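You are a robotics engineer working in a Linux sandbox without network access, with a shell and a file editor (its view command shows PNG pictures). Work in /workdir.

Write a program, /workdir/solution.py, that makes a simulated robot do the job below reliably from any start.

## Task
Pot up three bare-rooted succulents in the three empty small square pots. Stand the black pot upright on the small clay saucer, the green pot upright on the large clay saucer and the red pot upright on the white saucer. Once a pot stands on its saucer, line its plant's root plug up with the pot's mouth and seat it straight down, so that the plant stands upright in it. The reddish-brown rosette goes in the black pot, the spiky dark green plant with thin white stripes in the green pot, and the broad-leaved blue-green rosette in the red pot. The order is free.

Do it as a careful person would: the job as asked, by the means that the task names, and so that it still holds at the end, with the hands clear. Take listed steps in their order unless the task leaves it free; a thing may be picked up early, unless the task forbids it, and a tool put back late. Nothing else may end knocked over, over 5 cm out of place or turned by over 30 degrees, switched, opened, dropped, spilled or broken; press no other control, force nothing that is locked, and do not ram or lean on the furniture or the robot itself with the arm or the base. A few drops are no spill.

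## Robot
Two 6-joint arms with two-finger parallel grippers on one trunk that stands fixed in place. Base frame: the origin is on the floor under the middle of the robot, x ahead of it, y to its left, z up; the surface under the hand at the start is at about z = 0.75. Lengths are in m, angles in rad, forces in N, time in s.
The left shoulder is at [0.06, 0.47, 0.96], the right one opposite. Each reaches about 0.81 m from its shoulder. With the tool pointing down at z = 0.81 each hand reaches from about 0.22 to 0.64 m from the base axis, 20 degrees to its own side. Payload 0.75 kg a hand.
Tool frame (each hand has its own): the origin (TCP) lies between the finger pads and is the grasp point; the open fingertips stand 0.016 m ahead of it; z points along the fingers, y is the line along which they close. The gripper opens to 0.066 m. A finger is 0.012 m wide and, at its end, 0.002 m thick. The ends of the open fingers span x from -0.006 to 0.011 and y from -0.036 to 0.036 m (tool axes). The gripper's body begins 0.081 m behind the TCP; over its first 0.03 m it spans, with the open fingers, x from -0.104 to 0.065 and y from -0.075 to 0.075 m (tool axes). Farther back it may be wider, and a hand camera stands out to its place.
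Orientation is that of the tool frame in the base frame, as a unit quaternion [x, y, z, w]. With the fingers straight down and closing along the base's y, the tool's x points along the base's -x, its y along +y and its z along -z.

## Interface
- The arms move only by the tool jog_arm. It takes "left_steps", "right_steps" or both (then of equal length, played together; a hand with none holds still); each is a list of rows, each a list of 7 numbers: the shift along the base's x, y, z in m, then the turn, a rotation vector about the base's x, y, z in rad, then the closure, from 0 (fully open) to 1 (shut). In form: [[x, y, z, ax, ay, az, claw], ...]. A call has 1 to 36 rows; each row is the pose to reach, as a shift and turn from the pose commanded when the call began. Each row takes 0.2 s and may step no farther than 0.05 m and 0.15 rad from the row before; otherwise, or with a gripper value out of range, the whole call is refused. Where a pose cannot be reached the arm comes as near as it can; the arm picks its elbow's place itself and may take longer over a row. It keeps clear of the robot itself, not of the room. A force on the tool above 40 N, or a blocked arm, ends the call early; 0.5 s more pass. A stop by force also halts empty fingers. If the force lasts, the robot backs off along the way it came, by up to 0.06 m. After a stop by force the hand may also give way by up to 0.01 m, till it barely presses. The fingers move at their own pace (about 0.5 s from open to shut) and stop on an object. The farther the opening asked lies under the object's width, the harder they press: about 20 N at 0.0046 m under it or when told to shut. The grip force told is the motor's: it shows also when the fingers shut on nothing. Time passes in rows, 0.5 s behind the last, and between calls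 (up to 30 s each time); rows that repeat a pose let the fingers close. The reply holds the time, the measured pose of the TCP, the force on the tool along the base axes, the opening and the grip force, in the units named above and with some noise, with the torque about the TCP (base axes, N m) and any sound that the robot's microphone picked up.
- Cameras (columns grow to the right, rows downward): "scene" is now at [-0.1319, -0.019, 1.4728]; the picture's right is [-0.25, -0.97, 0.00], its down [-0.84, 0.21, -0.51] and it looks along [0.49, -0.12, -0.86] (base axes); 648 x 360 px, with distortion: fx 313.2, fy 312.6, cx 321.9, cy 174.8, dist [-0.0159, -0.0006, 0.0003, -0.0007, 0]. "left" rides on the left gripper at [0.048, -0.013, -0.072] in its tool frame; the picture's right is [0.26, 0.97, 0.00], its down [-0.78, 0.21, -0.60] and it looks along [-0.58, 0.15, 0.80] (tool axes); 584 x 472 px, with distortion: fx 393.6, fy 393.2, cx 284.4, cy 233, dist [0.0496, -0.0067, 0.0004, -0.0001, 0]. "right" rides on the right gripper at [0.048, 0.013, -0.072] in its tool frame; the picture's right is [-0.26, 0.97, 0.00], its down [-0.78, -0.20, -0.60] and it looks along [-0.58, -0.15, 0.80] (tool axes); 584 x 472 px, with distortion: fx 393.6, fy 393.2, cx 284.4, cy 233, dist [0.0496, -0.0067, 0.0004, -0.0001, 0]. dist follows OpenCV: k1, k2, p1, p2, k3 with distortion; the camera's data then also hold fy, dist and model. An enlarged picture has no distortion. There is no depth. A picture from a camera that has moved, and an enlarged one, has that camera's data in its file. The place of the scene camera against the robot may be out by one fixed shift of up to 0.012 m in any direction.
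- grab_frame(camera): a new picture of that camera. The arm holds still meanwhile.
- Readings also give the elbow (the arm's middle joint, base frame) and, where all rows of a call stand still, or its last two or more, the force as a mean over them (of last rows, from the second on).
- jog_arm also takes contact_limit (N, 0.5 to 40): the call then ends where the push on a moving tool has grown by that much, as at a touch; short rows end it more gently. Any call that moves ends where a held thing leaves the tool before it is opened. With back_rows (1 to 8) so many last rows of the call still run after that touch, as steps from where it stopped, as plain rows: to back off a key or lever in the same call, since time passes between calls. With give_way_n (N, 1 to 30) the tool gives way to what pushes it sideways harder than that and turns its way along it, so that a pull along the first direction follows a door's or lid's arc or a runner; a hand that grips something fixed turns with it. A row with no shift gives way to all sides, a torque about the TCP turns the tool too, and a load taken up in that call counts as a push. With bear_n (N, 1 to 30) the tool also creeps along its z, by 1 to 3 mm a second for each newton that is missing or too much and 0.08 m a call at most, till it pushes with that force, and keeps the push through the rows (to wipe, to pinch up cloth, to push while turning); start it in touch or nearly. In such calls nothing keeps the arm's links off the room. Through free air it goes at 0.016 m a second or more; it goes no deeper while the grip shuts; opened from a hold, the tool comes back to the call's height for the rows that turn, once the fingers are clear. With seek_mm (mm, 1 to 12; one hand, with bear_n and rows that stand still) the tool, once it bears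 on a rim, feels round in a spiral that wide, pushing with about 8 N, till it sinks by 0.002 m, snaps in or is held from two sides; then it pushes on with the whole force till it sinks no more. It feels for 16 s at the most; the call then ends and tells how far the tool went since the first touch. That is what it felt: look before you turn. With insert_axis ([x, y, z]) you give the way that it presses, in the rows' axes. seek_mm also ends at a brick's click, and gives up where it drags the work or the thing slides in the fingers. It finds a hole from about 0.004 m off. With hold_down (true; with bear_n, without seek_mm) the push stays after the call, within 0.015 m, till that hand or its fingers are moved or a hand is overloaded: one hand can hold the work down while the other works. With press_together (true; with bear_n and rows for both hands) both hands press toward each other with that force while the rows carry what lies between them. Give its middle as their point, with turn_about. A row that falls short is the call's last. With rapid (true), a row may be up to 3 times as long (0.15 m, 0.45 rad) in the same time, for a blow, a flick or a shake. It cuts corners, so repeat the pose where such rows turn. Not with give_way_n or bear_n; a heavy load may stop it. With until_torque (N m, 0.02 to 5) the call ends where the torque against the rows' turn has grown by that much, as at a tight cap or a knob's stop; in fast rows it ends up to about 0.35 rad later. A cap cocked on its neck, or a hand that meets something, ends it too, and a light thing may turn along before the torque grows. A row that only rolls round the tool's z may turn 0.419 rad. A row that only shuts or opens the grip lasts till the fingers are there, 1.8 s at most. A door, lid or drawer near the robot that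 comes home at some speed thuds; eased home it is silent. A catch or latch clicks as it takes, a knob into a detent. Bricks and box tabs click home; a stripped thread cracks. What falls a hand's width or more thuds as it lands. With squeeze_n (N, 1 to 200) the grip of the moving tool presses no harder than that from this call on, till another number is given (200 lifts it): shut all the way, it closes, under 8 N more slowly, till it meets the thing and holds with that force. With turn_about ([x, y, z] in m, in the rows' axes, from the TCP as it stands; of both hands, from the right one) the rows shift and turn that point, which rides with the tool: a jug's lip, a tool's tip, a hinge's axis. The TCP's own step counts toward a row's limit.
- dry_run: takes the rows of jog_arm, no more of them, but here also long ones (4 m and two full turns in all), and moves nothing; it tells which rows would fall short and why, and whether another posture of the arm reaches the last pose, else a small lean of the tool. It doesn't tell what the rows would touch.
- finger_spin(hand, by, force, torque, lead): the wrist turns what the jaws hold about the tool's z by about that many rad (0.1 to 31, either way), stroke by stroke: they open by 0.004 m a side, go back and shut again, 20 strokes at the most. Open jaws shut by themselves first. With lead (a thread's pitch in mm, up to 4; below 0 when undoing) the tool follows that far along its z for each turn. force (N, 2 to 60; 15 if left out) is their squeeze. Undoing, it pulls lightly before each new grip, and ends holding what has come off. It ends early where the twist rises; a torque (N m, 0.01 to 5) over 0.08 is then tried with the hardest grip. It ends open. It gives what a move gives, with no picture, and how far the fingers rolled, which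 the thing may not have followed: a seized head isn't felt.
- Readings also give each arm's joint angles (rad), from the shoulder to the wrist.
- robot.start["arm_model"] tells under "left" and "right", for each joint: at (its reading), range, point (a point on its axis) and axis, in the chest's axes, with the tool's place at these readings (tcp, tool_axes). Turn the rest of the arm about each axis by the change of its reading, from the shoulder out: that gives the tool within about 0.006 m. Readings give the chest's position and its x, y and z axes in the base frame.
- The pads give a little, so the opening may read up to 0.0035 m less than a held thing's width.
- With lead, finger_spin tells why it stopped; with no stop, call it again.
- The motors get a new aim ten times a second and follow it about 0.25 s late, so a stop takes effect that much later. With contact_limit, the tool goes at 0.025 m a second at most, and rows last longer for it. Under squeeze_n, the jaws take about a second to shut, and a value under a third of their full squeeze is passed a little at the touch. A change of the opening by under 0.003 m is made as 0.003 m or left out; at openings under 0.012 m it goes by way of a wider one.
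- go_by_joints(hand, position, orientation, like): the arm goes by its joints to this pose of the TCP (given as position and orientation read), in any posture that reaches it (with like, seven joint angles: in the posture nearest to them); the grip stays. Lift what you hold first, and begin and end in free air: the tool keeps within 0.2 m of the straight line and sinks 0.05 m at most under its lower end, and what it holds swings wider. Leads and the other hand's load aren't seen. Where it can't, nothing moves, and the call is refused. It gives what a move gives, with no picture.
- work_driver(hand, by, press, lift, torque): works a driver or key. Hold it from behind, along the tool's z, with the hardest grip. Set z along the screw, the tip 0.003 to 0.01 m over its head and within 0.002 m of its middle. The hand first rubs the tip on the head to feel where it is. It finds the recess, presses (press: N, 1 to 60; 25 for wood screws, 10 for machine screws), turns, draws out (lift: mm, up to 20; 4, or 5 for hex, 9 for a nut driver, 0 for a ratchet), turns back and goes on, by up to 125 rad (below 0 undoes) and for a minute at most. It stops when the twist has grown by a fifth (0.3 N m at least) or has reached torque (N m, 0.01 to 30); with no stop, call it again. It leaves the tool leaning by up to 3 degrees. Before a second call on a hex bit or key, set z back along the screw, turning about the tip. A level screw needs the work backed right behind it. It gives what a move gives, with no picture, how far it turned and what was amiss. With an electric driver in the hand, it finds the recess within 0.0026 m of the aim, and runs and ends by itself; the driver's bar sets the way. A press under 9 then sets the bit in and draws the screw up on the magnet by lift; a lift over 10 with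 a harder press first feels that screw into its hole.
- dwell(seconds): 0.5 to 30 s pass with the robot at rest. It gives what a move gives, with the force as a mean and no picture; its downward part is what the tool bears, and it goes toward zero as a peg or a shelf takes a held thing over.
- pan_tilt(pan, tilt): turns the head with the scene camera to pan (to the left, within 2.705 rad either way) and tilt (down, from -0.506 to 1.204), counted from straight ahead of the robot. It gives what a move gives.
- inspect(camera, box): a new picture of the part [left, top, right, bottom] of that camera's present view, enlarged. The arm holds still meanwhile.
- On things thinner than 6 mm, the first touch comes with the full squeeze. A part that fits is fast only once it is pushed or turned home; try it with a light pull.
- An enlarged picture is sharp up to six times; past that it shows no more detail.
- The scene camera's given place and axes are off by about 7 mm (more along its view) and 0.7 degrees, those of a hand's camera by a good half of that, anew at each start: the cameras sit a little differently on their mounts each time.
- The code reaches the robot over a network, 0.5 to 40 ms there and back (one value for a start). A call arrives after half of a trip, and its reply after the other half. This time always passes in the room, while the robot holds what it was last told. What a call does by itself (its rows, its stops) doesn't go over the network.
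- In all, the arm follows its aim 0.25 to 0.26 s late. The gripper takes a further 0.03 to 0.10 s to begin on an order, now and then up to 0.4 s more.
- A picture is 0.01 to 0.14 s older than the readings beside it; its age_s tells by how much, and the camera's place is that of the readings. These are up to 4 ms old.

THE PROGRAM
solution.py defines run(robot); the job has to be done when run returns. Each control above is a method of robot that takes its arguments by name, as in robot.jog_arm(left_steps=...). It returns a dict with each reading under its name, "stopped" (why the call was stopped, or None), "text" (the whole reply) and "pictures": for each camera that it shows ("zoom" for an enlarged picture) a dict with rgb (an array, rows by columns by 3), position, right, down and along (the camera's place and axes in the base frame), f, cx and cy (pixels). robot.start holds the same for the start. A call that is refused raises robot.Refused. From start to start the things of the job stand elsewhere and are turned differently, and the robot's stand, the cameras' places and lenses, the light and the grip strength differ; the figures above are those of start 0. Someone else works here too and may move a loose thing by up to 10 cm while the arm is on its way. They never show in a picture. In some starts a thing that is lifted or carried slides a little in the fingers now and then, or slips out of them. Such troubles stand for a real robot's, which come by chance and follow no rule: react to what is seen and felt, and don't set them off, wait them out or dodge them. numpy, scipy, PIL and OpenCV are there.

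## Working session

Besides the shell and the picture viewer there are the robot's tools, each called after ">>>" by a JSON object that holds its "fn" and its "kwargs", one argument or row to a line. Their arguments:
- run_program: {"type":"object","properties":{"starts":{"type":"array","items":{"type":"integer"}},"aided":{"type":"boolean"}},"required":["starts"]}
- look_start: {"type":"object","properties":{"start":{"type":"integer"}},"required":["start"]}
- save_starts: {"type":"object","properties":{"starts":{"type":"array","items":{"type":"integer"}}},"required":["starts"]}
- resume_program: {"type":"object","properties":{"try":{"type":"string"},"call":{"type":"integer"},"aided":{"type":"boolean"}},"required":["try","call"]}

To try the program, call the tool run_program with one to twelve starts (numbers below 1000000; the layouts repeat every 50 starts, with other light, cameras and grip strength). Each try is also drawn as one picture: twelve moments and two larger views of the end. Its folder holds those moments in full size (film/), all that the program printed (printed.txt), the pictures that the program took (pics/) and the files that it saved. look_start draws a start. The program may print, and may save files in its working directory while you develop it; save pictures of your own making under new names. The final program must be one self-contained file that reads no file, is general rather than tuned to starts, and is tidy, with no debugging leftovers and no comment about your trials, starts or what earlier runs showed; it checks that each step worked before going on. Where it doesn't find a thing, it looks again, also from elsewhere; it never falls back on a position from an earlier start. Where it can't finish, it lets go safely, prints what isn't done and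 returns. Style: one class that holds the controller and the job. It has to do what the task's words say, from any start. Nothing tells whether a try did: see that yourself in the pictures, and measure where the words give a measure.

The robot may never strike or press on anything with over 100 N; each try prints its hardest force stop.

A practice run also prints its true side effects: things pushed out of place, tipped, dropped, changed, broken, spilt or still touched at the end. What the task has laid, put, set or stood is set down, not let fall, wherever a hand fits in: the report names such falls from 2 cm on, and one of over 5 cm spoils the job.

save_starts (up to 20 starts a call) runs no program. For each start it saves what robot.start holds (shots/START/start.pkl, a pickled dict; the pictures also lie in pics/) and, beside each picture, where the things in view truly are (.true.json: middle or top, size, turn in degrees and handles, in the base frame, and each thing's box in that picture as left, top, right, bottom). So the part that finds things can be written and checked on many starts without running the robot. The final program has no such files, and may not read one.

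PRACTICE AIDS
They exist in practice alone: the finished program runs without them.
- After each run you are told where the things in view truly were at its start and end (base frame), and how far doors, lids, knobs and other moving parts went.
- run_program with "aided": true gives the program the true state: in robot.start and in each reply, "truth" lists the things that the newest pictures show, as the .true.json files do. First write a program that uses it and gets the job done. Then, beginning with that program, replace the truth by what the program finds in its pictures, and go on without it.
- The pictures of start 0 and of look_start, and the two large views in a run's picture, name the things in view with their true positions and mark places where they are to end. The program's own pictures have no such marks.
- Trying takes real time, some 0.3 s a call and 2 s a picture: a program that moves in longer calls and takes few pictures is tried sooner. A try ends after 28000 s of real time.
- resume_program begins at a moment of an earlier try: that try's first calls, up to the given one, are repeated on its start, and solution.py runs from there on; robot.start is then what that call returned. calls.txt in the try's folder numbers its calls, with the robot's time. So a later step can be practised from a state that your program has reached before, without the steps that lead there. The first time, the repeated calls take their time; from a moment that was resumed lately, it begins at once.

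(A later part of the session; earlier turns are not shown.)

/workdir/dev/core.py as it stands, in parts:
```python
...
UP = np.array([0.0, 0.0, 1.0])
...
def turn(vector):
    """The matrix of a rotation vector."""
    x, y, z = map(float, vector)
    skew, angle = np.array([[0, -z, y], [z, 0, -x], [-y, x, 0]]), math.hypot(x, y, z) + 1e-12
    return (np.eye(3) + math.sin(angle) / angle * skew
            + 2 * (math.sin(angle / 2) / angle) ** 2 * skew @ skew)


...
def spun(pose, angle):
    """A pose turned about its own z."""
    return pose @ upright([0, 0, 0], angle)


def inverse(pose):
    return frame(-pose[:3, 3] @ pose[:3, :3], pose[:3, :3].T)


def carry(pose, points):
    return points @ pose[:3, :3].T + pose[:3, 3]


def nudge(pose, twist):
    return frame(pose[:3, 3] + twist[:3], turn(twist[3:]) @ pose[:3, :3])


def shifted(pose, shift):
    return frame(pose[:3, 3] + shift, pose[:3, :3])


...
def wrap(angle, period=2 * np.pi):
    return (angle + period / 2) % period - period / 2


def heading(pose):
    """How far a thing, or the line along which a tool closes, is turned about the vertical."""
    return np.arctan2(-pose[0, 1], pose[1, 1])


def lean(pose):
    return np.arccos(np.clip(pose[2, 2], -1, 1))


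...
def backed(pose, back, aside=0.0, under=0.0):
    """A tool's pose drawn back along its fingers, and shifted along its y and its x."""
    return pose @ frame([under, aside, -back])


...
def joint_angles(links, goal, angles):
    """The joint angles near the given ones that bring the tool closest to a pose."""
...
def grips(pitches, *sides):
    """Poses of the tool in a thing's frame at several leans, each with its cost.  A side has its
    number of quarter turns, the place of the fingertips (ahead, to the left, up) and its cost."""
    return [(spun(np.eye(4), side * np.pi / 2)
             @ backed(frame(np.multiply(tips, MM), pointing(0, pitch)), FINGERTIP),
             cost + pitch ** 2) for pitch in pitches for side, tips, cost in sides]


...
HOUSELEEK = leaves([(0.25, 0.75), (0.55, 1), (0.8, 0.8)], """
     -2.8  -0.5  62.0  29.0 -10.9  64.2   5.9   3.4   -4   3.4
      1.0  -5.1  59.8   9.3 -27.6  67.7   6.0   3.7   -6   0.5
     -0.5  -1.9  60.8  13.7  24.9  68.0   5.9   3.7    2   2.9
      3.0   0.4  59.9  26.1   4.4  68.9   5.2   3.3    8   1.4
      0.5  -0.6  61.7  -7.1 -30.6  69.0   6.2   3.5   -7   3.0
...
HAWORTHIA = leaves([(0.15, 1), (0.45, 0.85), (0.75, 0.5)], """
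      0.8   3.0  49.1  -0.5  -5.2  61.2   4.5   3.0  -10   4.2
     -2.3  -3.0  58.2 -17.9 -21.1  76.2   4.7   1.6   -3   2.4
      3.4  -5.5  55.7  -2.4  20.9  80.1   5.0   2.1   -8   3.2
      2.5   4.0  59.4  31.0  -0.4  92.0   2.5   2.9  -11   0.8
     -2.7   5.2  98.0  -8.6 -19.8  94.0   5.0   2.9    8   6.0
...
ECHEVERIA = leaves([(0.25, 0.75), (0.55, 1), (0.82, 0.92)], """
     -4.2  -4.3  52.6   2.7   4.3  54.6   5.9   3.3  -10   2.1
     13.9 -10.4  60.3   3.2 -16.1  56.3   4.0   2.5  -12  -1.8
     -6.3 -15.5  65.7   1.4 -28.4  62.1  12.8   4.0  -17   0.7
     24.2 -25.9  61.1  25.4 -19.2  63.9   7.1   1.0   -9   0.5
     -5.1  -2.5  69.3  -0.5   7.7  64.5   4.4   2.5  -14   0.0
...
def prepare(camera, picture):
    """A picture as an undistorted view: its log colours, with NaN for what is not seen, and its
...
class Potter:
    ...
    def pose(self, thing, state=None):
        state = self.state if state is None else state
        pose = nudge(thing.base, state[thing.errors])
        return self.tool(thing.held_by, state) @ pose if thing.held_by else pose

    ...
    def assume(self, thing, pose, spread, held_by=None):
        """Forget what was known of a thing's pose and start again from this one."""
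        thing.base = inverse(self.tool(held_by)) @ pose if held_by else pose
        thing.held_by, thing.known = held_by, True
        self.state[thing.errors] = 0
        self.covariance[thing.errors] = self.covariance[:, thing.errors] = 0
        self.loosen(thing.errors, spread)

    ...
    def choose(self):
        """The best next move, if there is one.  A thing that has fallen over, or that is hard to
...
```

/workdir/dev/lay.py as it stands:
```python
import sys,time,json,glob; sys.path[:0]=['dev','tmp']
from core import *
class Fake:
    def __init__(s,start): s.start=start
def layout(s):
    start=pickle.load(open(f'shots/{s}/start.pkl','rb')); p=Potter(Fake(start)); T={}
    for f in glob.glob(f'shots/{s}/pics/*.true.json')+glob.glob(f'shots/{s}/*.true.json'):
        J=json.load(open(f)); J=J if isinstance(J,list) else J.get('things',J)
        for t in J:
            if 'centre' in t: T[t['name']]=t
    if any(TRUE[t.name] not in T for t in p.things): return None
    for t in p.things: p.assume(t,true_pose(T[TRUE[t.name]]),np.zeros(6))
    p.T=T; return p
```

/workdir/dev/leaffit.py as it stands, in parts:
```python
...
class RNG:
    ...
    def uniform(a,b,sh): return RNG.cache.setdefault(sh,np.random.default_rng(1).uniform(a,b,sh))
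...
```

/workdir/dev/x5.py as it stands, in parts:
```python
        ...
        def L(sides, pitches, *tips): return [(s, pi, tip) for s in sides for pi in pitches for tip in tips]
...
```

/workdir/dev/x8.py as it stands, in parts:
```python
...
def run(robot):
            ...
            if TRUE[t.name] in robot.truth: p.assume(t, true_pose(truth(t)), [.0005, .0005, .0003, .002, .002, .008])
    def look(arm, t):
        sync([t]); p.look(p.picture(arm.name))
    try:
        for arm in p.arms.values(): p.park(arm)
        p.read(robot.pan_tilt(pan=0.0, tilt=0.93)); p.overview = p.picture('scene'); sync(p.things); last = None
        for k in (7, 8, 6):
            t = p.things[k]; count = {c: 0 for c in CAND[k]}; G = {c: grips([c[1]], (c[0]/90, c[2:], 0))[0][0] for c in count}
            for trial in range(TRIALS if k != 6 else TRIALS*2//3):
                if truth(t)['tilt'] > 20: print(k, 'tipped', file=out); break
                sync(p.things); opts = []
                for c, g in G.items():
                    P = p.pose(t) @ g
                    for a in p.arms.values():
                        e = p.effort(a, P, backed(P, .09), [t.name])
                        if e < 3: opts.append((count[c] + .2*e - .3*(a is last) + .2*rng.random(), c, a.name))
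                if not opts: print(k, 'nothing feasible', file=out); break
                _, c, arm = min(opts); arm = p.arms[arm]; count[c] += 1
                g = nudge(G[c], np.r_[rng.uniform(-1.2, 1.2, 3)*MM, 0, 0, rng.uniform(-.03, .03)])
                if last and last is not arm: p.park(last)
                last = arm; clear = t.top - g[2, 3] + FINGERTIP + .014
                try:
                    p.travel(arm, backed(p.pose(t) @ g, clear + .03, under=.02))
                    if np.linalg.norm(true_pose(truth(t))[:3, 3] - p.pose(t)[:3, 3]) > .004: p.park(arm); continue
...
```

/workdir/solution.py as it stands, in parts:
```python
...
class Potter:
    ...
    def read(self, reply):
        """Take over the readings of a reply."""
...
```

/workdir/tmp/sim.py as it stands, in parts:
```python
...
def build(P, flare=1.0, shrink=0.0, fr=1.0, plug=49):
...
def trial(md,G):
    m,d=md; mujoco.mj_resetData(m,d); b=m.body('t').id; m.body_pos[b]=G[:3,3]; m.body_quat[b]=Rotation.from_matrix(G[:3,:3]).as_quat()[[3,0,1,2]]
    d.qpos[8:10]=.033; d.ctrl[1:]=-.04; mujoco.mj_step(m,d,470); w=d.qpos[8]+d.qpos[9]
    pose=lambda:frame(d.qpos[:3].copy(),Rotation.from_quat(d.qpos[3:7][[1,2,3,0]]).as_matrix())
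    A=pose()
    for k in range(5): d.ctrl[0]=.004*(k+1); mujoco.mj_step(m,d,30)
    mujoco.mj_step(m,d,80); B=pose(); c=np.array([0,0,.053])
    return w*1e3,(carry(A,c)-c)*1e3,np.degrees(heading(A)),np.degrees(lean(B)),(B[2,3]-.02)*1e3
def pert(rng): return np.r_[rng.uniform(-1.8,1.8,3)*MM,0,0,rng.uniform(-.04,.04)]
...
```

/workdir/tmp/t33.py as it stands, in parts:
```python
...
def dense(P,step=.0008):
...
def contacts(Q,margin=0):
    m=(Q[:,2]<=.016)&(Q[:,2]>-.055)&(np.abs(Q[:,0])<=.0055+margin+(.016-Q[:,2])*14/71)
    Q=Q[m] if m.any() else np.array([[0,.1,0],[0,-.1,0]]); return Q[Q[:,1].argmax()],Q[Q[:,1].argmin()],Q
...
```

```bash
cd /workdir && export OMP_NUM_THREADS=1; python3 tmp/sim.py 1 0.45 > tmp/s1.txt & python3 tmp/sim.py 0.5 0.6 > tmp/s2.txt; wait; cat tmp/s1.txt tmp/s2.txt
```

```text
(35, 0.45, -3, -6.2, 57) w [37 37 37 37 37 37 37] d [ 1.8 -2.6  0.6] yaw -0 tilt 1
(35, 0.6, -6, -6, 70) w [37 37 37 37 37 37 37] d [ 1.8 -1.4  0.5] yaw -0 tilt 1
(35, 0.6, 0, -6, 57) w [37 37 37 37 37 37 37] d [ 1.5 -1.1  0.4] yaw 1 tilt 1
(35, 0.75, 3, -5.9, 57) w [37 37 37 37 37 37 37] d [ 1.4 -0.2  0.5] yaw 3 tilt 1
(90, 0.6, -5, 0, 52) w [45 45 45 45 45 45 45] d [-0.1 -1.1  0.2] yaw -0 tilt 1
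(90, 0.75, 0, 0, 57) w [45 45 45 45 45 45 45] d [ 0.1 -0.4  0.2] yaw 0 tilt 1
(145, 0.75, 6, 6.2, 57) w [30 30 31 30 30 30 30] d [6.  4.4 1.8] yaw -11 tilt 5
(155, 0.25, -3, 7.9, 57) w [48 49 48 48 48 48 48] d [-0.2 -0.5  0.1] yaw -1 tilt 1
(155, 0.45, 6, 7, 57) w [48 48 48 49 49 48 48] d [ 1.5 -1.5  0.5] yaw 1 tilt 1
(155, 0.6, 6, 6.8, 70) w [49 48 49 48 49 49 49] d [ 1.9 -1.2  0.5] yaw 2 tilt 1
(230, 0.75, 3, 4.4, 70) w [46 46 46 46 46 46 46] d [-0.1 -0.3  0.2] yaw 0 tilt 1
(255, 0.75, 6, 5.9, 57) w [ 7  5  7 -1  7 -1  7] d [10.9  6.2  2.8] yaw -21 tilt 16
(270, 0.45, -3, 1.2, 57) w [ 8 16  8  9  8  7 -1] d [9.8 0.5 3.1] yaw 13 tilt 15
(270, 0.6, -3, 1.2, 52) w [11 30 10 11 10 28 10] d [3.2 0.4 1.2] yaw -3 tilt 4
(280, 0.6, 3, -2.5, 57) w [-1  6  9 -1 -1 -1 -1] d [11.3 -3.   2.8] yaw 3 tilt 18
(305, 0.6, 9, -5.1, 57) w [41 41 41 41 41 41 41] d [ 3.3 -0.6  1. ] yaw -1 tilt 1
(310, 0.25, -3, -5.5, 57) w [41 41 41 41 41 41 41] d [ 1.5 -1.1  0.5] yaw 3 tilt 0
(310, 0.45, -3, -6.6, 80) w [41 41 41 41 41 41 41] d [ 0.9 -2.   0.7] yaw 1 tilt 1
3.1927378177642822
(35, 0.45, -3, -6.2, 57) w [37 37 37 37 37 37 37] d [ 0.7 -2.7  0.5] yaw 0 tilt 1
(35, 0.6, -6, -6, 70) w [37 37 37 37 37 37 37] d [ 1.7 -1.4  0.7] yaw 0 tilt 1
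(35, 0.6, 0, -6, 57) w [37 37 37 37 37 37 37] d [ 0.4 -1.2  0.4] yaw 1 tilt 1
(35, 0.75, 3, -5.9, 57) w [37 37 37 37 37 37 36] d [ 0.6 -0.4  0.3] yaw 2 tilt 1
(90, 0.6, -5, 0, 52) w [45 45 45 45 45 45 45] d [-0.1 -1.1  0.1] yaw 0 tilt 2
(90, 0.75, 0, 0, 57) w [45 45 45 45 45 45 45] d [-0.  -0.9  0.1] yaw -0 tilt 1
(145, 0.75, 6, 6.2, 57) w [31 31 31 30 31 31 30] d [5.6 3.7 0.9] yaw -11 tilt 3
(155, 0.25, -3, 7.9, 57) w [48 49 48 48 48 48 48] d [-0.2 -0.5  0.1] yaw -1 tilt 1
(155, 0.45, 6, 7, 57) w [48 48 48 48 48 48 48] d [ 0.  -1.7  0.3] yaw -1 tilt 1
(155, 0.6, 6, 6.8, 70) w [48 48 49 49 49 48 48] d [ 1.4 -1.   0.4] yaw 1 tilt 1
(230, 0.75, 3, 4.4, 70) w [46 46 46 46 46 46 46] d [-0.  -0.4  0.2] yaw -0 tilt 2
(255, 0.75, 6, 5.9, 57) w [ 8 -1  8 -1  7 -1  7] d [11.3  6.7  2.5] yaw -18 tilt 14
(270, 0.45, -3, 1.2, 57) w [10 17  2  7  9 10 -1] d [5.8 0.7 2.3] yaw -6 tilt 17
(270, 0.6, -3, 1.2, 52) w [10 30 10 10  9 28 10] d [ 2.1 -0.2  0.9] yaw -5 tilt 4
(280, 0.6, 3, -2.5, 57) w [ 6  6  7  6 -1 -1 -1] d [ 8.9 -2.8  2.4] yaw -6 tilt 18
(305, 0.6, 9, -5.1, 57) w [41 41 41 41 41 41 41] d [ 2.4 -0.8  0.7] yaw 0 tilt 2
(310, 0.25, -3, -5.5, 57) w [41 41 41 41 41 41 41] d [-0.3 -1.   0.2] yaw 3 tilt 1
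(310, 0.45, -3, -6.6, 80) w [41 41 41 41 41 41 41] d [ 1.  -2.   0.6] yaw 1 tilt 1
3.0850391387939453
```

```bash
cd /workdir && cat > tmp/t39.py <<'EOF'
import sys; sys.path.insert(0,'/workdir/tmp')
from sim import *
from t33 import dense,contacts
from multiprocessing import Pool
import pickle
PL={'HOU':HOUSELEEK,'HAW':HAWORTHIA,'ECH':ECHEVERIA}
def variant(P,rng):
    out=[]
    for p in P:
        base,tip=p[0],p[1]; ax=(tip-base)/np.linalg.norm(tip-base); s=(p-base)@ax; on=base+s[:,None]*ax
        q=on+(p-on)*rng.uniform(.7,1.0); q=q+np.clip(s/np.linalg.norm(tip-base),0,1)[:,None]*(rng.normal(size=3)*.0012-ax*rng.uniform(0,.003)); out.append(q)
    return np.array(out)
def job(arg):
    name,pitch,z=arg; P=PL[name]; rng=np.random.default_rng(1); L=dense(P,.0012); L=L[np.hypot(L[:,0],L[:,1])>.008]
    E=[build(variant(P,rng),flare=[1,.3,.6][k%3],fr=[.4,.7][k%2],plug=47) for k in range(12)]; out=[]
    for yaw in range(0,360,5):
        for x in (-9,-4,0,4,9):
            G=grips([pitch],(yaw/90,(x,0,z),0))[0][0]; a,b,_=contacts(carry(inverse(G),L),.002); W=(a[1]-b[1])*1e3; c=(a[1]+b[1])*500
            if W>58: continue
            G=grips([pitch],(yaw/90,(x,c,z),0))[0][0]; R=[]
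            for md in E:
                w,d,yw,t,dz=trial(md,nudge(G,pert(rng))); R.append([np.linalg.norm(d)+.3*abs(yw)+.6*t+abs(dz)*.5+.3*max(30-w,0),w,*(turn(-np.radians(yaw)*UP)@d)[:2],yw,t])
                if R[-1][0]>16: break
            if R[-1][0]>16: continue
            R=np.array(R); out.append((.5*R[:,0].mean()+.5*np.sort(R[:,0])[-2:].mean()+.2*max(W-52,0),yaw,x,c,W,*R.mean(0)[1:],R[:,1].std()))
    pickle.dump(out,open('/workdir/tmp/g_%s_%g_%d.pkl'%arg,'wb'))
    out.sort(); keep=[]
    for o in out:
        if all(abs((o[1]-k[1]+180)%360-180)>20 for k in keep): keep.append(o)
    return '%s p%.2f z%d: '%arg+' | '.join('%.1f y%d x%d c%.1f W%.0f w%.0f d%.0f,%.0f r%.0f t%.0f sd%.0f'%k for k in keep[:6])
if __name__=='__main__':
    J=[('HAW',p,z) for p in (.25,.45,.6,.75) for z in (57,68)]+[('HAW',.05,57)]+[(n,p,56) for n in ('ECH','HOU') for p in (.25,.45,.6)]
    for l in Pool(2).imap(job,J): print(l,flush=True)
EOF
export OMP_NUM_THREADS=1; time timeout 570 python3 tmp/t39.py
```

```text
HAW p0.25 z57: 1.9 y150 x-4 c6.9 W50 w48 d-0,-0 r0 t1 sd1 | 2.1 y315 x-9 c-2.2 W44 w40 d-0,1 r0 t1 sd2 | 2.8 y225 x-9 c2.4 W47 w44 d0,-0 r1 t2 sd2 | 3.2 y250 x-4 c6.3 W54 w50 d-0,-0 r-0 t2 sd2 | 3.9 y35 x-9 c-3.2 W47 w36 d0,1 r-1 t2 sd1 | 3.9 y175 x-9 c7.5 W44 w38 d0,0 r3 t2 sd2
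HAW p0.25 z68: 2.4 y150 x-4 c7.1 W50 w48 d-0,-0 r0 t1 sd1 | 2.7 y315 x-9 c-2.6 W45 w40 d-0,-0 r1 t1 sd2 | 2.8 y250 x-4 c6.3 W54 w50 d-0,-0 r-0 t1 sd2 | 2.9 y120 x9 c2.7 W49 w45 d0,0 r-2 t1 sd1 | 3.8 y10 x-9 c-6.1 W51 w48 d0,0 r-1 t2 sd4 | 4.8 y285 x0 c-1.5 W56 w48 d1,1 r-2 t1 sd1
HAW p0.45 z57: 2.7 y40 x-9 c-2.5 W38 w36 d-0,-0 r-0 t2 sd1 | 3.0 y230 x-4 c4.3 W47 w44 d-0,-0 r-1 t2 sd2 | 3.1 y150 x4 c8.2 W53 w48 d-0,0 r-0 t2 sd1 | 3.1 y90 x-9 c0.7 W46 w44 d-0,-0 r-0 t2 sd2 | 3.1 y310 x0 c-4.5 W45 w39 d-0,-0 r2 t1 sd2 | 6.8 y175 x-4 c7.0 W45 w38 d0,-0 r4 t2 sd2
HAW p0.45 z68: 2.3 y310 x-4 c-3.4 W42 w40 d-0,0 r2 t1 sd2 | 2.6 y35 x-9 c-4.9 W39 w36 d-0,0 r1 t1 sd1 | 2.9 y180 x-9 c10.5 W42 w40 d0,1 r2 t1 sd2 | 2.9 y230 x-9 c4.3 W47 w44 d-0,-1 r-0 t2 sd2 | 3.3 y150 x0 c7.6 W51 w47 d0,0 r-0 t2 sd1 | 4.6 y90 x-9 c-0.8 W49 w42 d-0,-1 r0 t2 sd3
HAW p0.60 z57: 2.8 y90 x-9 c0.7 W46 w44 d-0,-1 r-0 t2 sd2 | 2.9 y230 x4 c4.3 W47 w44 d0,-1 r0 t2 sd2 | 3.7 y35 x0 c-6.1 W45 w36 d1,-1 r-0 t1 sd1 | 3.9 y155 x-9 c3.2 W32 w30 d-0,1 r1 t2 sd1 | 12.2 y10 x-4 c-6.6 W46 w26 d3,-1 r-8 t4 sd1
HAW p0.60 z68: 2.6 y90 x-9 c0.4 W47 w44 d-0,-0 r-0 t2 sd2 | 2.9 y230 x0 c4.1 W48 w44 d0,-1 r0 t2 sd2 | 3.9 y40 x-9 c-4.5 W42 w36 d-0,-1 r3 t1 sd1 | 4.8 y150 x4 c8.2 W53 w47 d0,0 r-1 t2 sd1 | 11.3 y300 x9 c-4.8 W53 w41 d5,1 r-5 t3 sd3 | 12.4 y10 x-9 c-6.6 W45 w26 d3,-2 r-8 t4 sd2
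HAW p0.75 z57: 3.4 y90 x0 c-0.1 W48 w44 d0,-1 r0 t2 sd2 | 6.7 y150 x-4 c4.2 W39 w30 d-1,2 r-5 t2 sd1
HAW p0.75 z68: 2.7 y90 x-9 c0.7 W46 w44 d0,-0 r-0 t2 sd2 | 4.3 y230 x4 c4.3 W48 w44 d1,-0 r0 t2 sd2 | 5.9 y155 x-9 c4.8 W38 w30 d0,1 r-2 t3 sd1 | 12.5 y15 x-9 c-6.6 W40 w26 d3,-3 r-4 t4 sd2
HAW p0.05 z57: 2.4 y155 x-9 c7.9 W50 w47 d-0,-1 r-1 t1 sd1 | 2.7 y110 x9 c3.6 W51 w47 d-0,-0 r-1 t1 sd3 | 3.0 y250 x-9 c6.3 W54 w50 d-0,-0 r-0 t1 sd2 | 3.2 y290 x-4 c-2.3 W53 w48 d0,1 r-1 t1 sd1 | 3.2 y335 x9 c-6.3 W53 w47 d0,1 r-0 t1 sd1 | 3.7 y70 x9 c-6.3 W54 w50 d0,0 r-0 t2 sd2
ECH p0.25 z56: 4.1 y140 x9 c-3.1 W56 w51 d-0,0 r1 t1 sd3 | 6.1 y310 x4 c2.8 W57 w49 d0,-1 r-0 t3 sd3 | 7.1 y20 x4 c-3.6 W54 w41 d-0,-0 r0 t5 sd2 | 7.8 y200 x4 c4.9 W54 w44 d-0,1 r-1 t4 sd2 | 10.9 y105 x-9 c-8.0 W58 w49 d0,2 r5 t4 sd3 | 11.6 y175 x-9 c1.7 W54 w43 d1,1 r-2 t9 sd2
ECH p0.45 z56: 4.1 y135 x9 c-2.9 W57 w52 d-0,0 r-1 t2 sd1 | 6.6 y185 x-9 c3.6 W55 w47 d0,-1 r3 t4 sd2 | 8.0 y110 x-4 c-7.9 W57 w50 d-0,1 r4 t4 sd2 | 8.7 y340 x-9 c0.7 W41 w21 d-1,1 r-5 t3 sd2 | 9.3 y25 x4 c-3.6 W56 w44 d-1,-1 r2 t6 sd1
ECH p0.60 z56: 3.8 y185 x-9 c4.7 W53 w47 d0,0 r1 t3 sd2 | 5.4 y125 x9 c-4.8 W57 w53 d0,-0 r-1 t3 sd1 | 7.4 y15 x9 c-3.0 W50 w44 d-0,1 r1 t5 sd1 | 8.6 y335 x-4 c-1.7 W50 w21 d0,0 r-6 t2 sd2 | 9.4 y95 x-9 c-10.7 W51 w44 d0,1 r4 t5 sd1
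HOU p0.25 z56: 2.1 y230 x9 c1.5 W51 w47 d0,-0 r0 t0 sd1 | 2.5 y5 x9 c-2.1 W53 w48 d0,1 r0 t1 sd1 | 2.8 y305 x0 c-0.6 W52 w47 d-0,0 r0 t1 sd2 | 2.9 y90 x-9 c-2.1 W54 w50 d-0,1 r0 t1 sd2 | 3.0 y175 x-9 c0.3 W53 w48 d-0,-0 r0 t1 sd2 | 3.4 y35 x9 c1.3 W55 w50 d0,0 r0 t1 sd1
HOU p0.45 z56: 2.0 y135 x-9 c2.5 W48 w45 d-0,0 r0 t1 sd2 | 2.8 y250 x-9 c1.3 W48 w39 d0,-1 r-1 t1 sd2 | 3.0 y300 x4 c-1.1 W52 w46 d0,0 r-0 t1 sd2 | 3.1 y175 x-4 c0.8 W54 w48 d0,1 r-0 t1 sd2 | 3.1 y340 x-9 c-0.0 W44 w37 d0,-0 r2 t1 sd1 | 3.2 y5 x-4 c-1.1 W58 w53 d-0,0 r-0 t1 sd2
HOU p0.60 z56: 2.8 y5 x0 c-1.1 W58 w53 d-0,-0 r-0 t1 sd2 | 3.1 y175 x-4 c0.3 W53 w48 d0,-0 r0 t1 sd2 | 3.2 y340 x-9 c0.6 W43 w36 d0,-0 r2 t1 sd1 | 3.3 y310 x4 c0.2 W53 w47 d-0,0 r0 t1 sd2 | 3.4 y105 x9 c0.3 W53 w48 d0,1 r0 t1 sd2 | 3.5 y235 x-4 c2.6 W55 w51 d-0,-1 r-1 t2 sd1
real	4m30.321s
user	7m51.022s
sys	0m0.254s
```

```bash
cd /workdir && cat tmp/t11.py; ls shots | tr '\n' ' '; cat dev/x4.py; sed -n 60,100p dev/hooks.py
```

```text
import sys; sys.path[:0]=['dev']
from lay import *
from multiprocessing import Pool
def one(s):
    p=layout(s)
    if not p: return '%d incomplete'%s
    out=[]; p.overview=prepare('scene',p.robot.start['pictures']['scene']); t0=time.time()
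    for _ in range(10):
        pl=p.choose()
        if pl is None: break
        t=pl.thing; pick=p.pose(t)@pl.grip; place=spun(pl.site,pl.spin)@pl.grip
        room=p.room([pick,backed(pick,.03),backed(pick,.06),place],but=(t.name,t.support.name))
        el=min(wrap(joint_angles(pl.arm.links,q,pl.arm.links.zero))[2] for q in (pick,place,shifted(place,.07*UP)))
        if pl.cost>1.3: out.append('%s %.1f %s s%.0f p%.2f room %.0f el %.2f'%(t.name[:5],pl.cost,pl.arm.name[0],heading(pl.grip)/np.pi*2%4,np.pi-lean(pl.grip),room*1e3,el)+('' if pl.seating else ' STAGE %s'%np.round(pl.site[:2,3]*1e3)))
        p.assume(t,spun(pl.site,pl.spin),np.zeros(6))
    if not all(map(p.in_place,p.jobs)): out.append('STUCK')
    return '%d '%s+' | '.join(out)
if __name__=='__main__':
    for r in Pool(2).imap(one,range(30)):
        if len(r)>4: print(r)
0 1 10 11 12 13 14 15 16 17 18 19 2 20 21 22 23 24 25 26 27 28 29 3 4 5 6 7 8 9 def run(robot):
    robot = Tap(robot); p = Spy(robot)
    try: p.work()
    finally: robot.save()
    def back_out(s, p): s.tell('BACKOUT', p); Potter.back_out(s, p)
    def release(s, arm, site):
        t = arm.load; s.say('RELEASE', s.robot.truth.get(TRUE[t.name]), 'estdrop %.1f tips %.1f' % ((s.pose(t)[2, 3]-site[2, 3])*1e3, (carry(s.tool(arm), finger_parts(arm.opening))[..., 2].min()-site[2, 3])*1e3-54.5)); Potter.release(s, arm, site)
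    def pick(s, p): s.tell('PICK', p); Potter.pick(s, p)
    def place(s, p): s.tell('PLACE', p); Potter.place(s, p); s.tell('PLACED', p)
    def survey(s, *a):
        s.say('SURVEY'); Potter.survey(s, *a); s.say('FOUND', *[t.name + (s.err(t) if t.known else ' MISSING') for t in s.things])
```

```bash
cd /workdir && cat > tmp/t40.py <<'EOF'
import sys,collections; sys.path[:0]=['dev']
from lay import *
from multiprocessing import Pool
def G(L): return [grips([p],(y/90,(x,c,z),0))[0] for y,p,x,c,z in L]
C={6:[(135,.05,6,-3.5,56),(310,.05,-3,4,56),(135,.25,8,-3.3,56),(310,.25,4,3.8,56),(135,.45,9,-3,56),(310,.45,6,3.5,56)],
   7:[(150,.25,-4,7.5,57),(155,.05,-7,8,57),(335,.05,7,-7,57),(315,.25,-9,-2.2,57),(225,.25,-9,2.4,57),(35,.25,-9,-3.2,57),(40,.45,-9,-2.5,57),(230,.45,-4,4.3,57),(150,.45,2,8.2,57),(310,.45,-4,-3.4,66)],
   8:[(y,p,0,0,56) for y in (0,130,180,310) for p in (.05,.25,.45)]}
def one(s):
    p=layout(s)
    if not p: return '%d incomplete'%s
    for k in C: p.things[k].grips=G([c for c in C[k] if c[1]<=float(sys.argv[1])])
    out=[]; p.overview=prepare('scene',p.robot.start['pictures']['scene']); t0=time.time()
    for _ in range(10):
        pl=p.choose()
        if pl is None: break
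        t=pl.thing; pick=p.pose(t)@pl.grip; place=spun(pl.site,pl.spin)@pl.grip
        room=p.room([pick,backed(pick,.03),backed(pick,.06),place],but=(t.name,t.support.name))
        el=min(wrap(joint_angles(pl.arm.links,q,pl.arm.links.zero))[2] for q in (pick,place,shifted(place,.07*UP)))
        if t.leafy and (pl.cost>1.0 or np.pi-lean(pl.grip)>.3): out.append('%s %.1f %s y%.0f p%.2f room %.0f el %.2f'%(t.name[:5],pl.cost,pl.arm.name[0],np.degrees(heading(pl.grip))%360,np.pi-lean(pl.grip),room*1e3,el)+('' if pl.seating else ' STAGE'))
        p.assume(t,spun(pl.site,pl.spin),np.zeros(6))
    if not all(map(p.in_place,p.jobs)): out.append('STUCK')
    return '%d '%s+' | '.join(out)
if __name__=='__main__':
    for r in Pool(2).imap(one,range(30)):
        if len(r)>4: print(r)
EOF
export OMP_NUM_THREADS=1; python3 tmp/t40.py .3; echo; python3 tmp/t40.py .5
```

```text
1 spiky 3.9 r y150 p0.25 room 31 el 1.14 STAGE | spiky 3.8 r y150 p0.25 room 31 el 1.31 STAGE | spiky 3.8 r y150 p0.25 room 31 el 1.31 STAGE | spiky 3.8 r y150 p0.25 room 31 el 1.31 STAGE | spiky 3.8 r y150 p0.25 room 31 el 1.31 STAGE | STUCK
7 spiky 3.9 r y225 p0.25 room 38 el 1.43 STAGE | spiky 3.8 r y225 p0.25 room 38 el 1.55 STAGE | spiky 3.8 r y225 p0.25 room 38 el 1.55 STAGE | spiky 3.8 r y225 p0.25 room 38 el 1.55 STAGE | spiky 3.8 r y225 p0.25 room 38 el 1.55 STAGE | STUCK
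8 spiky 4.0 r y35 p0.25 room 39 el 1.08 STAGE | spiky 3.8 r y35 p0.25 room 39 el 1.33 STAGE | spiky 3.8 r y35 p0.25 room 39 el 1.33 STAGE | spiky 3.8 r y35 p0.25 room 39 el 1.33 STAGE | spiky 3.8 r y35 p0.25 room 39 el 1.33 STAGE | STUCK
9 spiky 1.8 r y150 p0.25 room 36 el 0.76
12 STUCK
13 spiky 6.6 l y335 p0.05 room 57 el 1.71 STAGE | spiky 6.7 l y335 p0.05 room 57 el 2.34 STAGE | spiky 6.7 l y335 p0.05 room 57 el 2.34 STAGE | spiky 6.7 l y335 p0.05 room 57 el 2.34 STAGE | spiky 6.7 l y335 p0.05 room 57 el 2.34 STAGE | STUCK
16 spiky 5.1 r y315 p0.25 room 31 el 1.16 STAGE | spiky 5.0 r y315 p0.25 room 31 el 1.56 STAGE | spiky 5.0 r y315 p0.25 room 31 el 1.56 STAGE | spiky 5.0 r y315 p0.25 room 31 el 1.56 STAGE | spiky 5.0 r y315 p0.25 room 31 el 1.56 STAGE | STUCK
18 incomplete
19 spiky 5.1 r y315 p0.25 room 48 el 1.15 STAGE | spiky 4.9 r y335 p0.05 room 41 el 1.50 STAGE | spiky 4.9 r y335 p0.05 room 41 el 1.50 STAGE | spiky 4.9 r y335 p0.05 room 41 el 1.50 STAGE | spiky 4.9 r y335 p0.05 room 41 el 1.50 STAGE | STUCK
20 spiky 4.0 l y35 p0.25 room 56 el 1.17 STAGE | spiky 3.8 r y150 p0.25 room 45 el 1.31 STAGE | spiky 3.8 r y150 p0.25 room 45 el 1.31 STAGE | spiky 3.8 r y150 p0.25 room 45 el 1.31 STAGE | spiky 3.8 r y150 p0.25 room 45 el 1.31 STAGE | STUCK
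21 spiky 2.6 r y35 p0.25 room 38 el 0.76
22 spiky 4.1 r y35 p0.25 room 36 el 0.99 STAGE | spiky 3.8 r y35 p0.25 room 36 el 1.46 STAGE | spiky 3.8 r y35 p0.25 room 36 el 1.46 STAGE | spiky 3.8 r y35 p0.25 room 36 el 1.46 STAGE | spiky 3.8 r y35 p0.25 room 36 el 1.46 STAGE | STUCK
25 spiky 5.3 r y315 p0.25 room 51 el 1.52 STAGE | spiky 5.2 r y335 p0.05 room 57 el 1.41 STAGE | spiky 5.2 r y335 p0.05 room 57 el 1.41 STAGE | spiky 5.2 r y335 p0.05 room 57 el 1.41 STAGE | spiky 5.2 r y335 p0.05 room 57 el 1.41 STAGE | STUCK
26 spiky 4.2 r y35 p0.25 room 30 el 0.99 STAGE | spiky 3.9 r y35 p0.25 room 30 el 1.24 STAGE | spiky 3.9 r y35 p0.25 room 30 el 1.24 STAGE | spiky 3.9 r y35 p0.25 room 30 el 1.24 STAGE | spiky 3.9 r y35 p0.25 room 30 el 1.24 STAGE | STUCK
29 incomplete

1 spiky 0.8 r y150 p0.45 room 38 el 1.01
6 spiky 0.5 r y150 p0.45 room 38 el 1.26
7 spiky 1.2 r y230 p0.45 room 39 el 0.92
8 spiky 4.0 r y35 p0.25 room 39 el 1.08 STAGE | spiky 3.8 r y35 p0.25 room 39 el 1.33 STAGE | spiky 3.8 r y35 p0.25 room 39 el 1.33 STAGE | spiky 3.8 r y35 p0.25 room 39 el 1.33 STAGE | spiky 3.8 r y35 p0.25 room 39 el 1.33 STAGE | STUCK
9 spiky 0.8 r y230 p0.45 room 39 el 1.01
12 STUCK
13 spiky 0.9 l y230 p0.45 room 38 el 0.95
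14 spiky 0.6 r y230 p0.45 room 39 el 1.24
16 spiky 5.1 r y315 p0.25 room 31 el 1.16 STAGE | spiky 5.0 r y315 p0.25 room 31 el 1.56 STAGE | spiky 5.0 r y315 p0.25 room 31 el 1.56 STAGE | spiky 5.0 r y315 p0.25 room 31 el 1.56 STAGE | spiky 5.0 r y315 p0.25 room 31 el 1.56 STAGE | STUCK
18 incomplete
19 spiky 5.1 r y315 p0.25 room 48 el 1.15 STAGE | spiky 4.9 r y335 p0.05 room 41 el 1.50 STAGE | spiky 4.9 r y335 p0.05 room 41 el 1.50 STAGE | spiky 4.9 r y335 p0.05 room 41 el 1.50 STAGE | spiky 4.9 r y335 p0.05 room 41 el 1.50 STAGE | STUCK
20 spiky 2.4 l y40 p0.45 room 39 el 0.76
21 spiky 0.8 r y150 p0.45 room 37 el 1.03
22 spiky 1.3 r y40 p0.45 room 38 el 0.87
23 spiky 0.6 r y230 p0.45 room 38 el 1.18
24 spiky 0.5 r y40 p0.45 room 38 el 1.24
25 spiky 1.6 r y40 p0.45 room 38 el 0.84
26 spiky 4.2 r y40 p0.45 room 20 el 1.27 STAGE | spiky 3.9 r y35 p0.25 room 26 el 1.20 STAGE | spiky 3.9 r y35 p0.25 room 30 el 1.24 STAGE | spiky 3.9 r y35 p0.25 room 30 el 1.24 STAGE | spiky 3.9 r y35 p0.25 room 30 el 1.24 STAGE | STUCK
27 spiky 0.5 l y40 p0.45 room 38 el 1.22
29 incomplete
```

```bash
cd /workdir && python3 - <<'EOF'
s=open('dev/x8.py').read()
head='''CAND = {6: [(135,.05,6,-3.5,56), (310,.05,-3,4,56), (135,.25,8,-3.3,56), (310,.25,4,3.8,56), (15,.05,4,-2,56), (195,.05,-4,3.5,56), (15,.25,6,-2,56), (195,.25,2,4.5,56)],
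        8: [(230,.25,9,1.5,56), (5,.25,8,-2.7,56), (305,.25,0,0,56), (130,.25,0,-1.5,56), (177,.25,-5,1.8,56), (90,.25,-9,-2.1,56), (50,.25,0,-1.5,56)],
        7: [(40,.45,-9,-2.5,57), (35,.45,-9,-4.5,68), (230,.45,-4,3.5,57), (150,.45,2,9,57), (90,.45,-9,1.2,57), (310,.45,-4,-4,66), (310,.45,-9,-3,57), (180,.45,-9,10,68), (90,.6,-9,1.2,57), (90,.6,-9,1,66),
            (230,.6,2,3.5,57), (230,.6,-3,3.3,68), (38,.6,-9,-4,66), (35,.6,0,-4.3,57), (155,.6,-9,3.2,57), (150,.6,0,8,66), (90,.75,-9,1.2,66), (230,.75,3,3,68), (150,.25,-4,9,57), (315,.25,-9,-2.7,57), (225,.25,-9,2.4,57)]}
TRIALS = {7: 26, 8: 4, 6: 7}
'''
s=head+s[s.index('def run(robot)'):]
s=s.replace("range(TRIALS if k != 6 else TRIALS*2//3)","range(TRIALS[k])").replace("count[c] + .2*e - .3*(a is last) + .2*rng.random()","count[c] + .2*e - .3*(a is last) + .6*rng.random()")
s=s.replace("def run(robot):\n","def run(robot):\n    import builtins; global print\n    print = lambda *a, **k: builtins.print(*a, **k) if 'file' in k else None\n")
open('dev/x8.py','w').write(s)
EOF
python3 dev/mk.py dev/x8.py && python3 -c "import ast;ast.parse(open('solution.py').read())" && sed -n 5,14p dev/x8.py
```

```text
TRIALS = {7: 26, 8: 4, 6: 7}
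def run(robot):
    import builtins; global print
    print = lambda *a, **k: builtins.print(*a, **k) if 'file' in k else None
    robot = Tap(robot); p = Potter(robot); out = open('trials.txt', 'w'); rng = np.random.default_rng(int(robot.start['left_position'][0]*1e4))
    def truth(t): return robot.truth[TRUE[t.name]]
    def sync(things):
        for t in things:
            if TRUE[t.name] in robot.truth: p.assume(t, true_pose(truth(t)), [.0005, .0005, .0003, .002, .002, .008])
    def look(arm, t):
```

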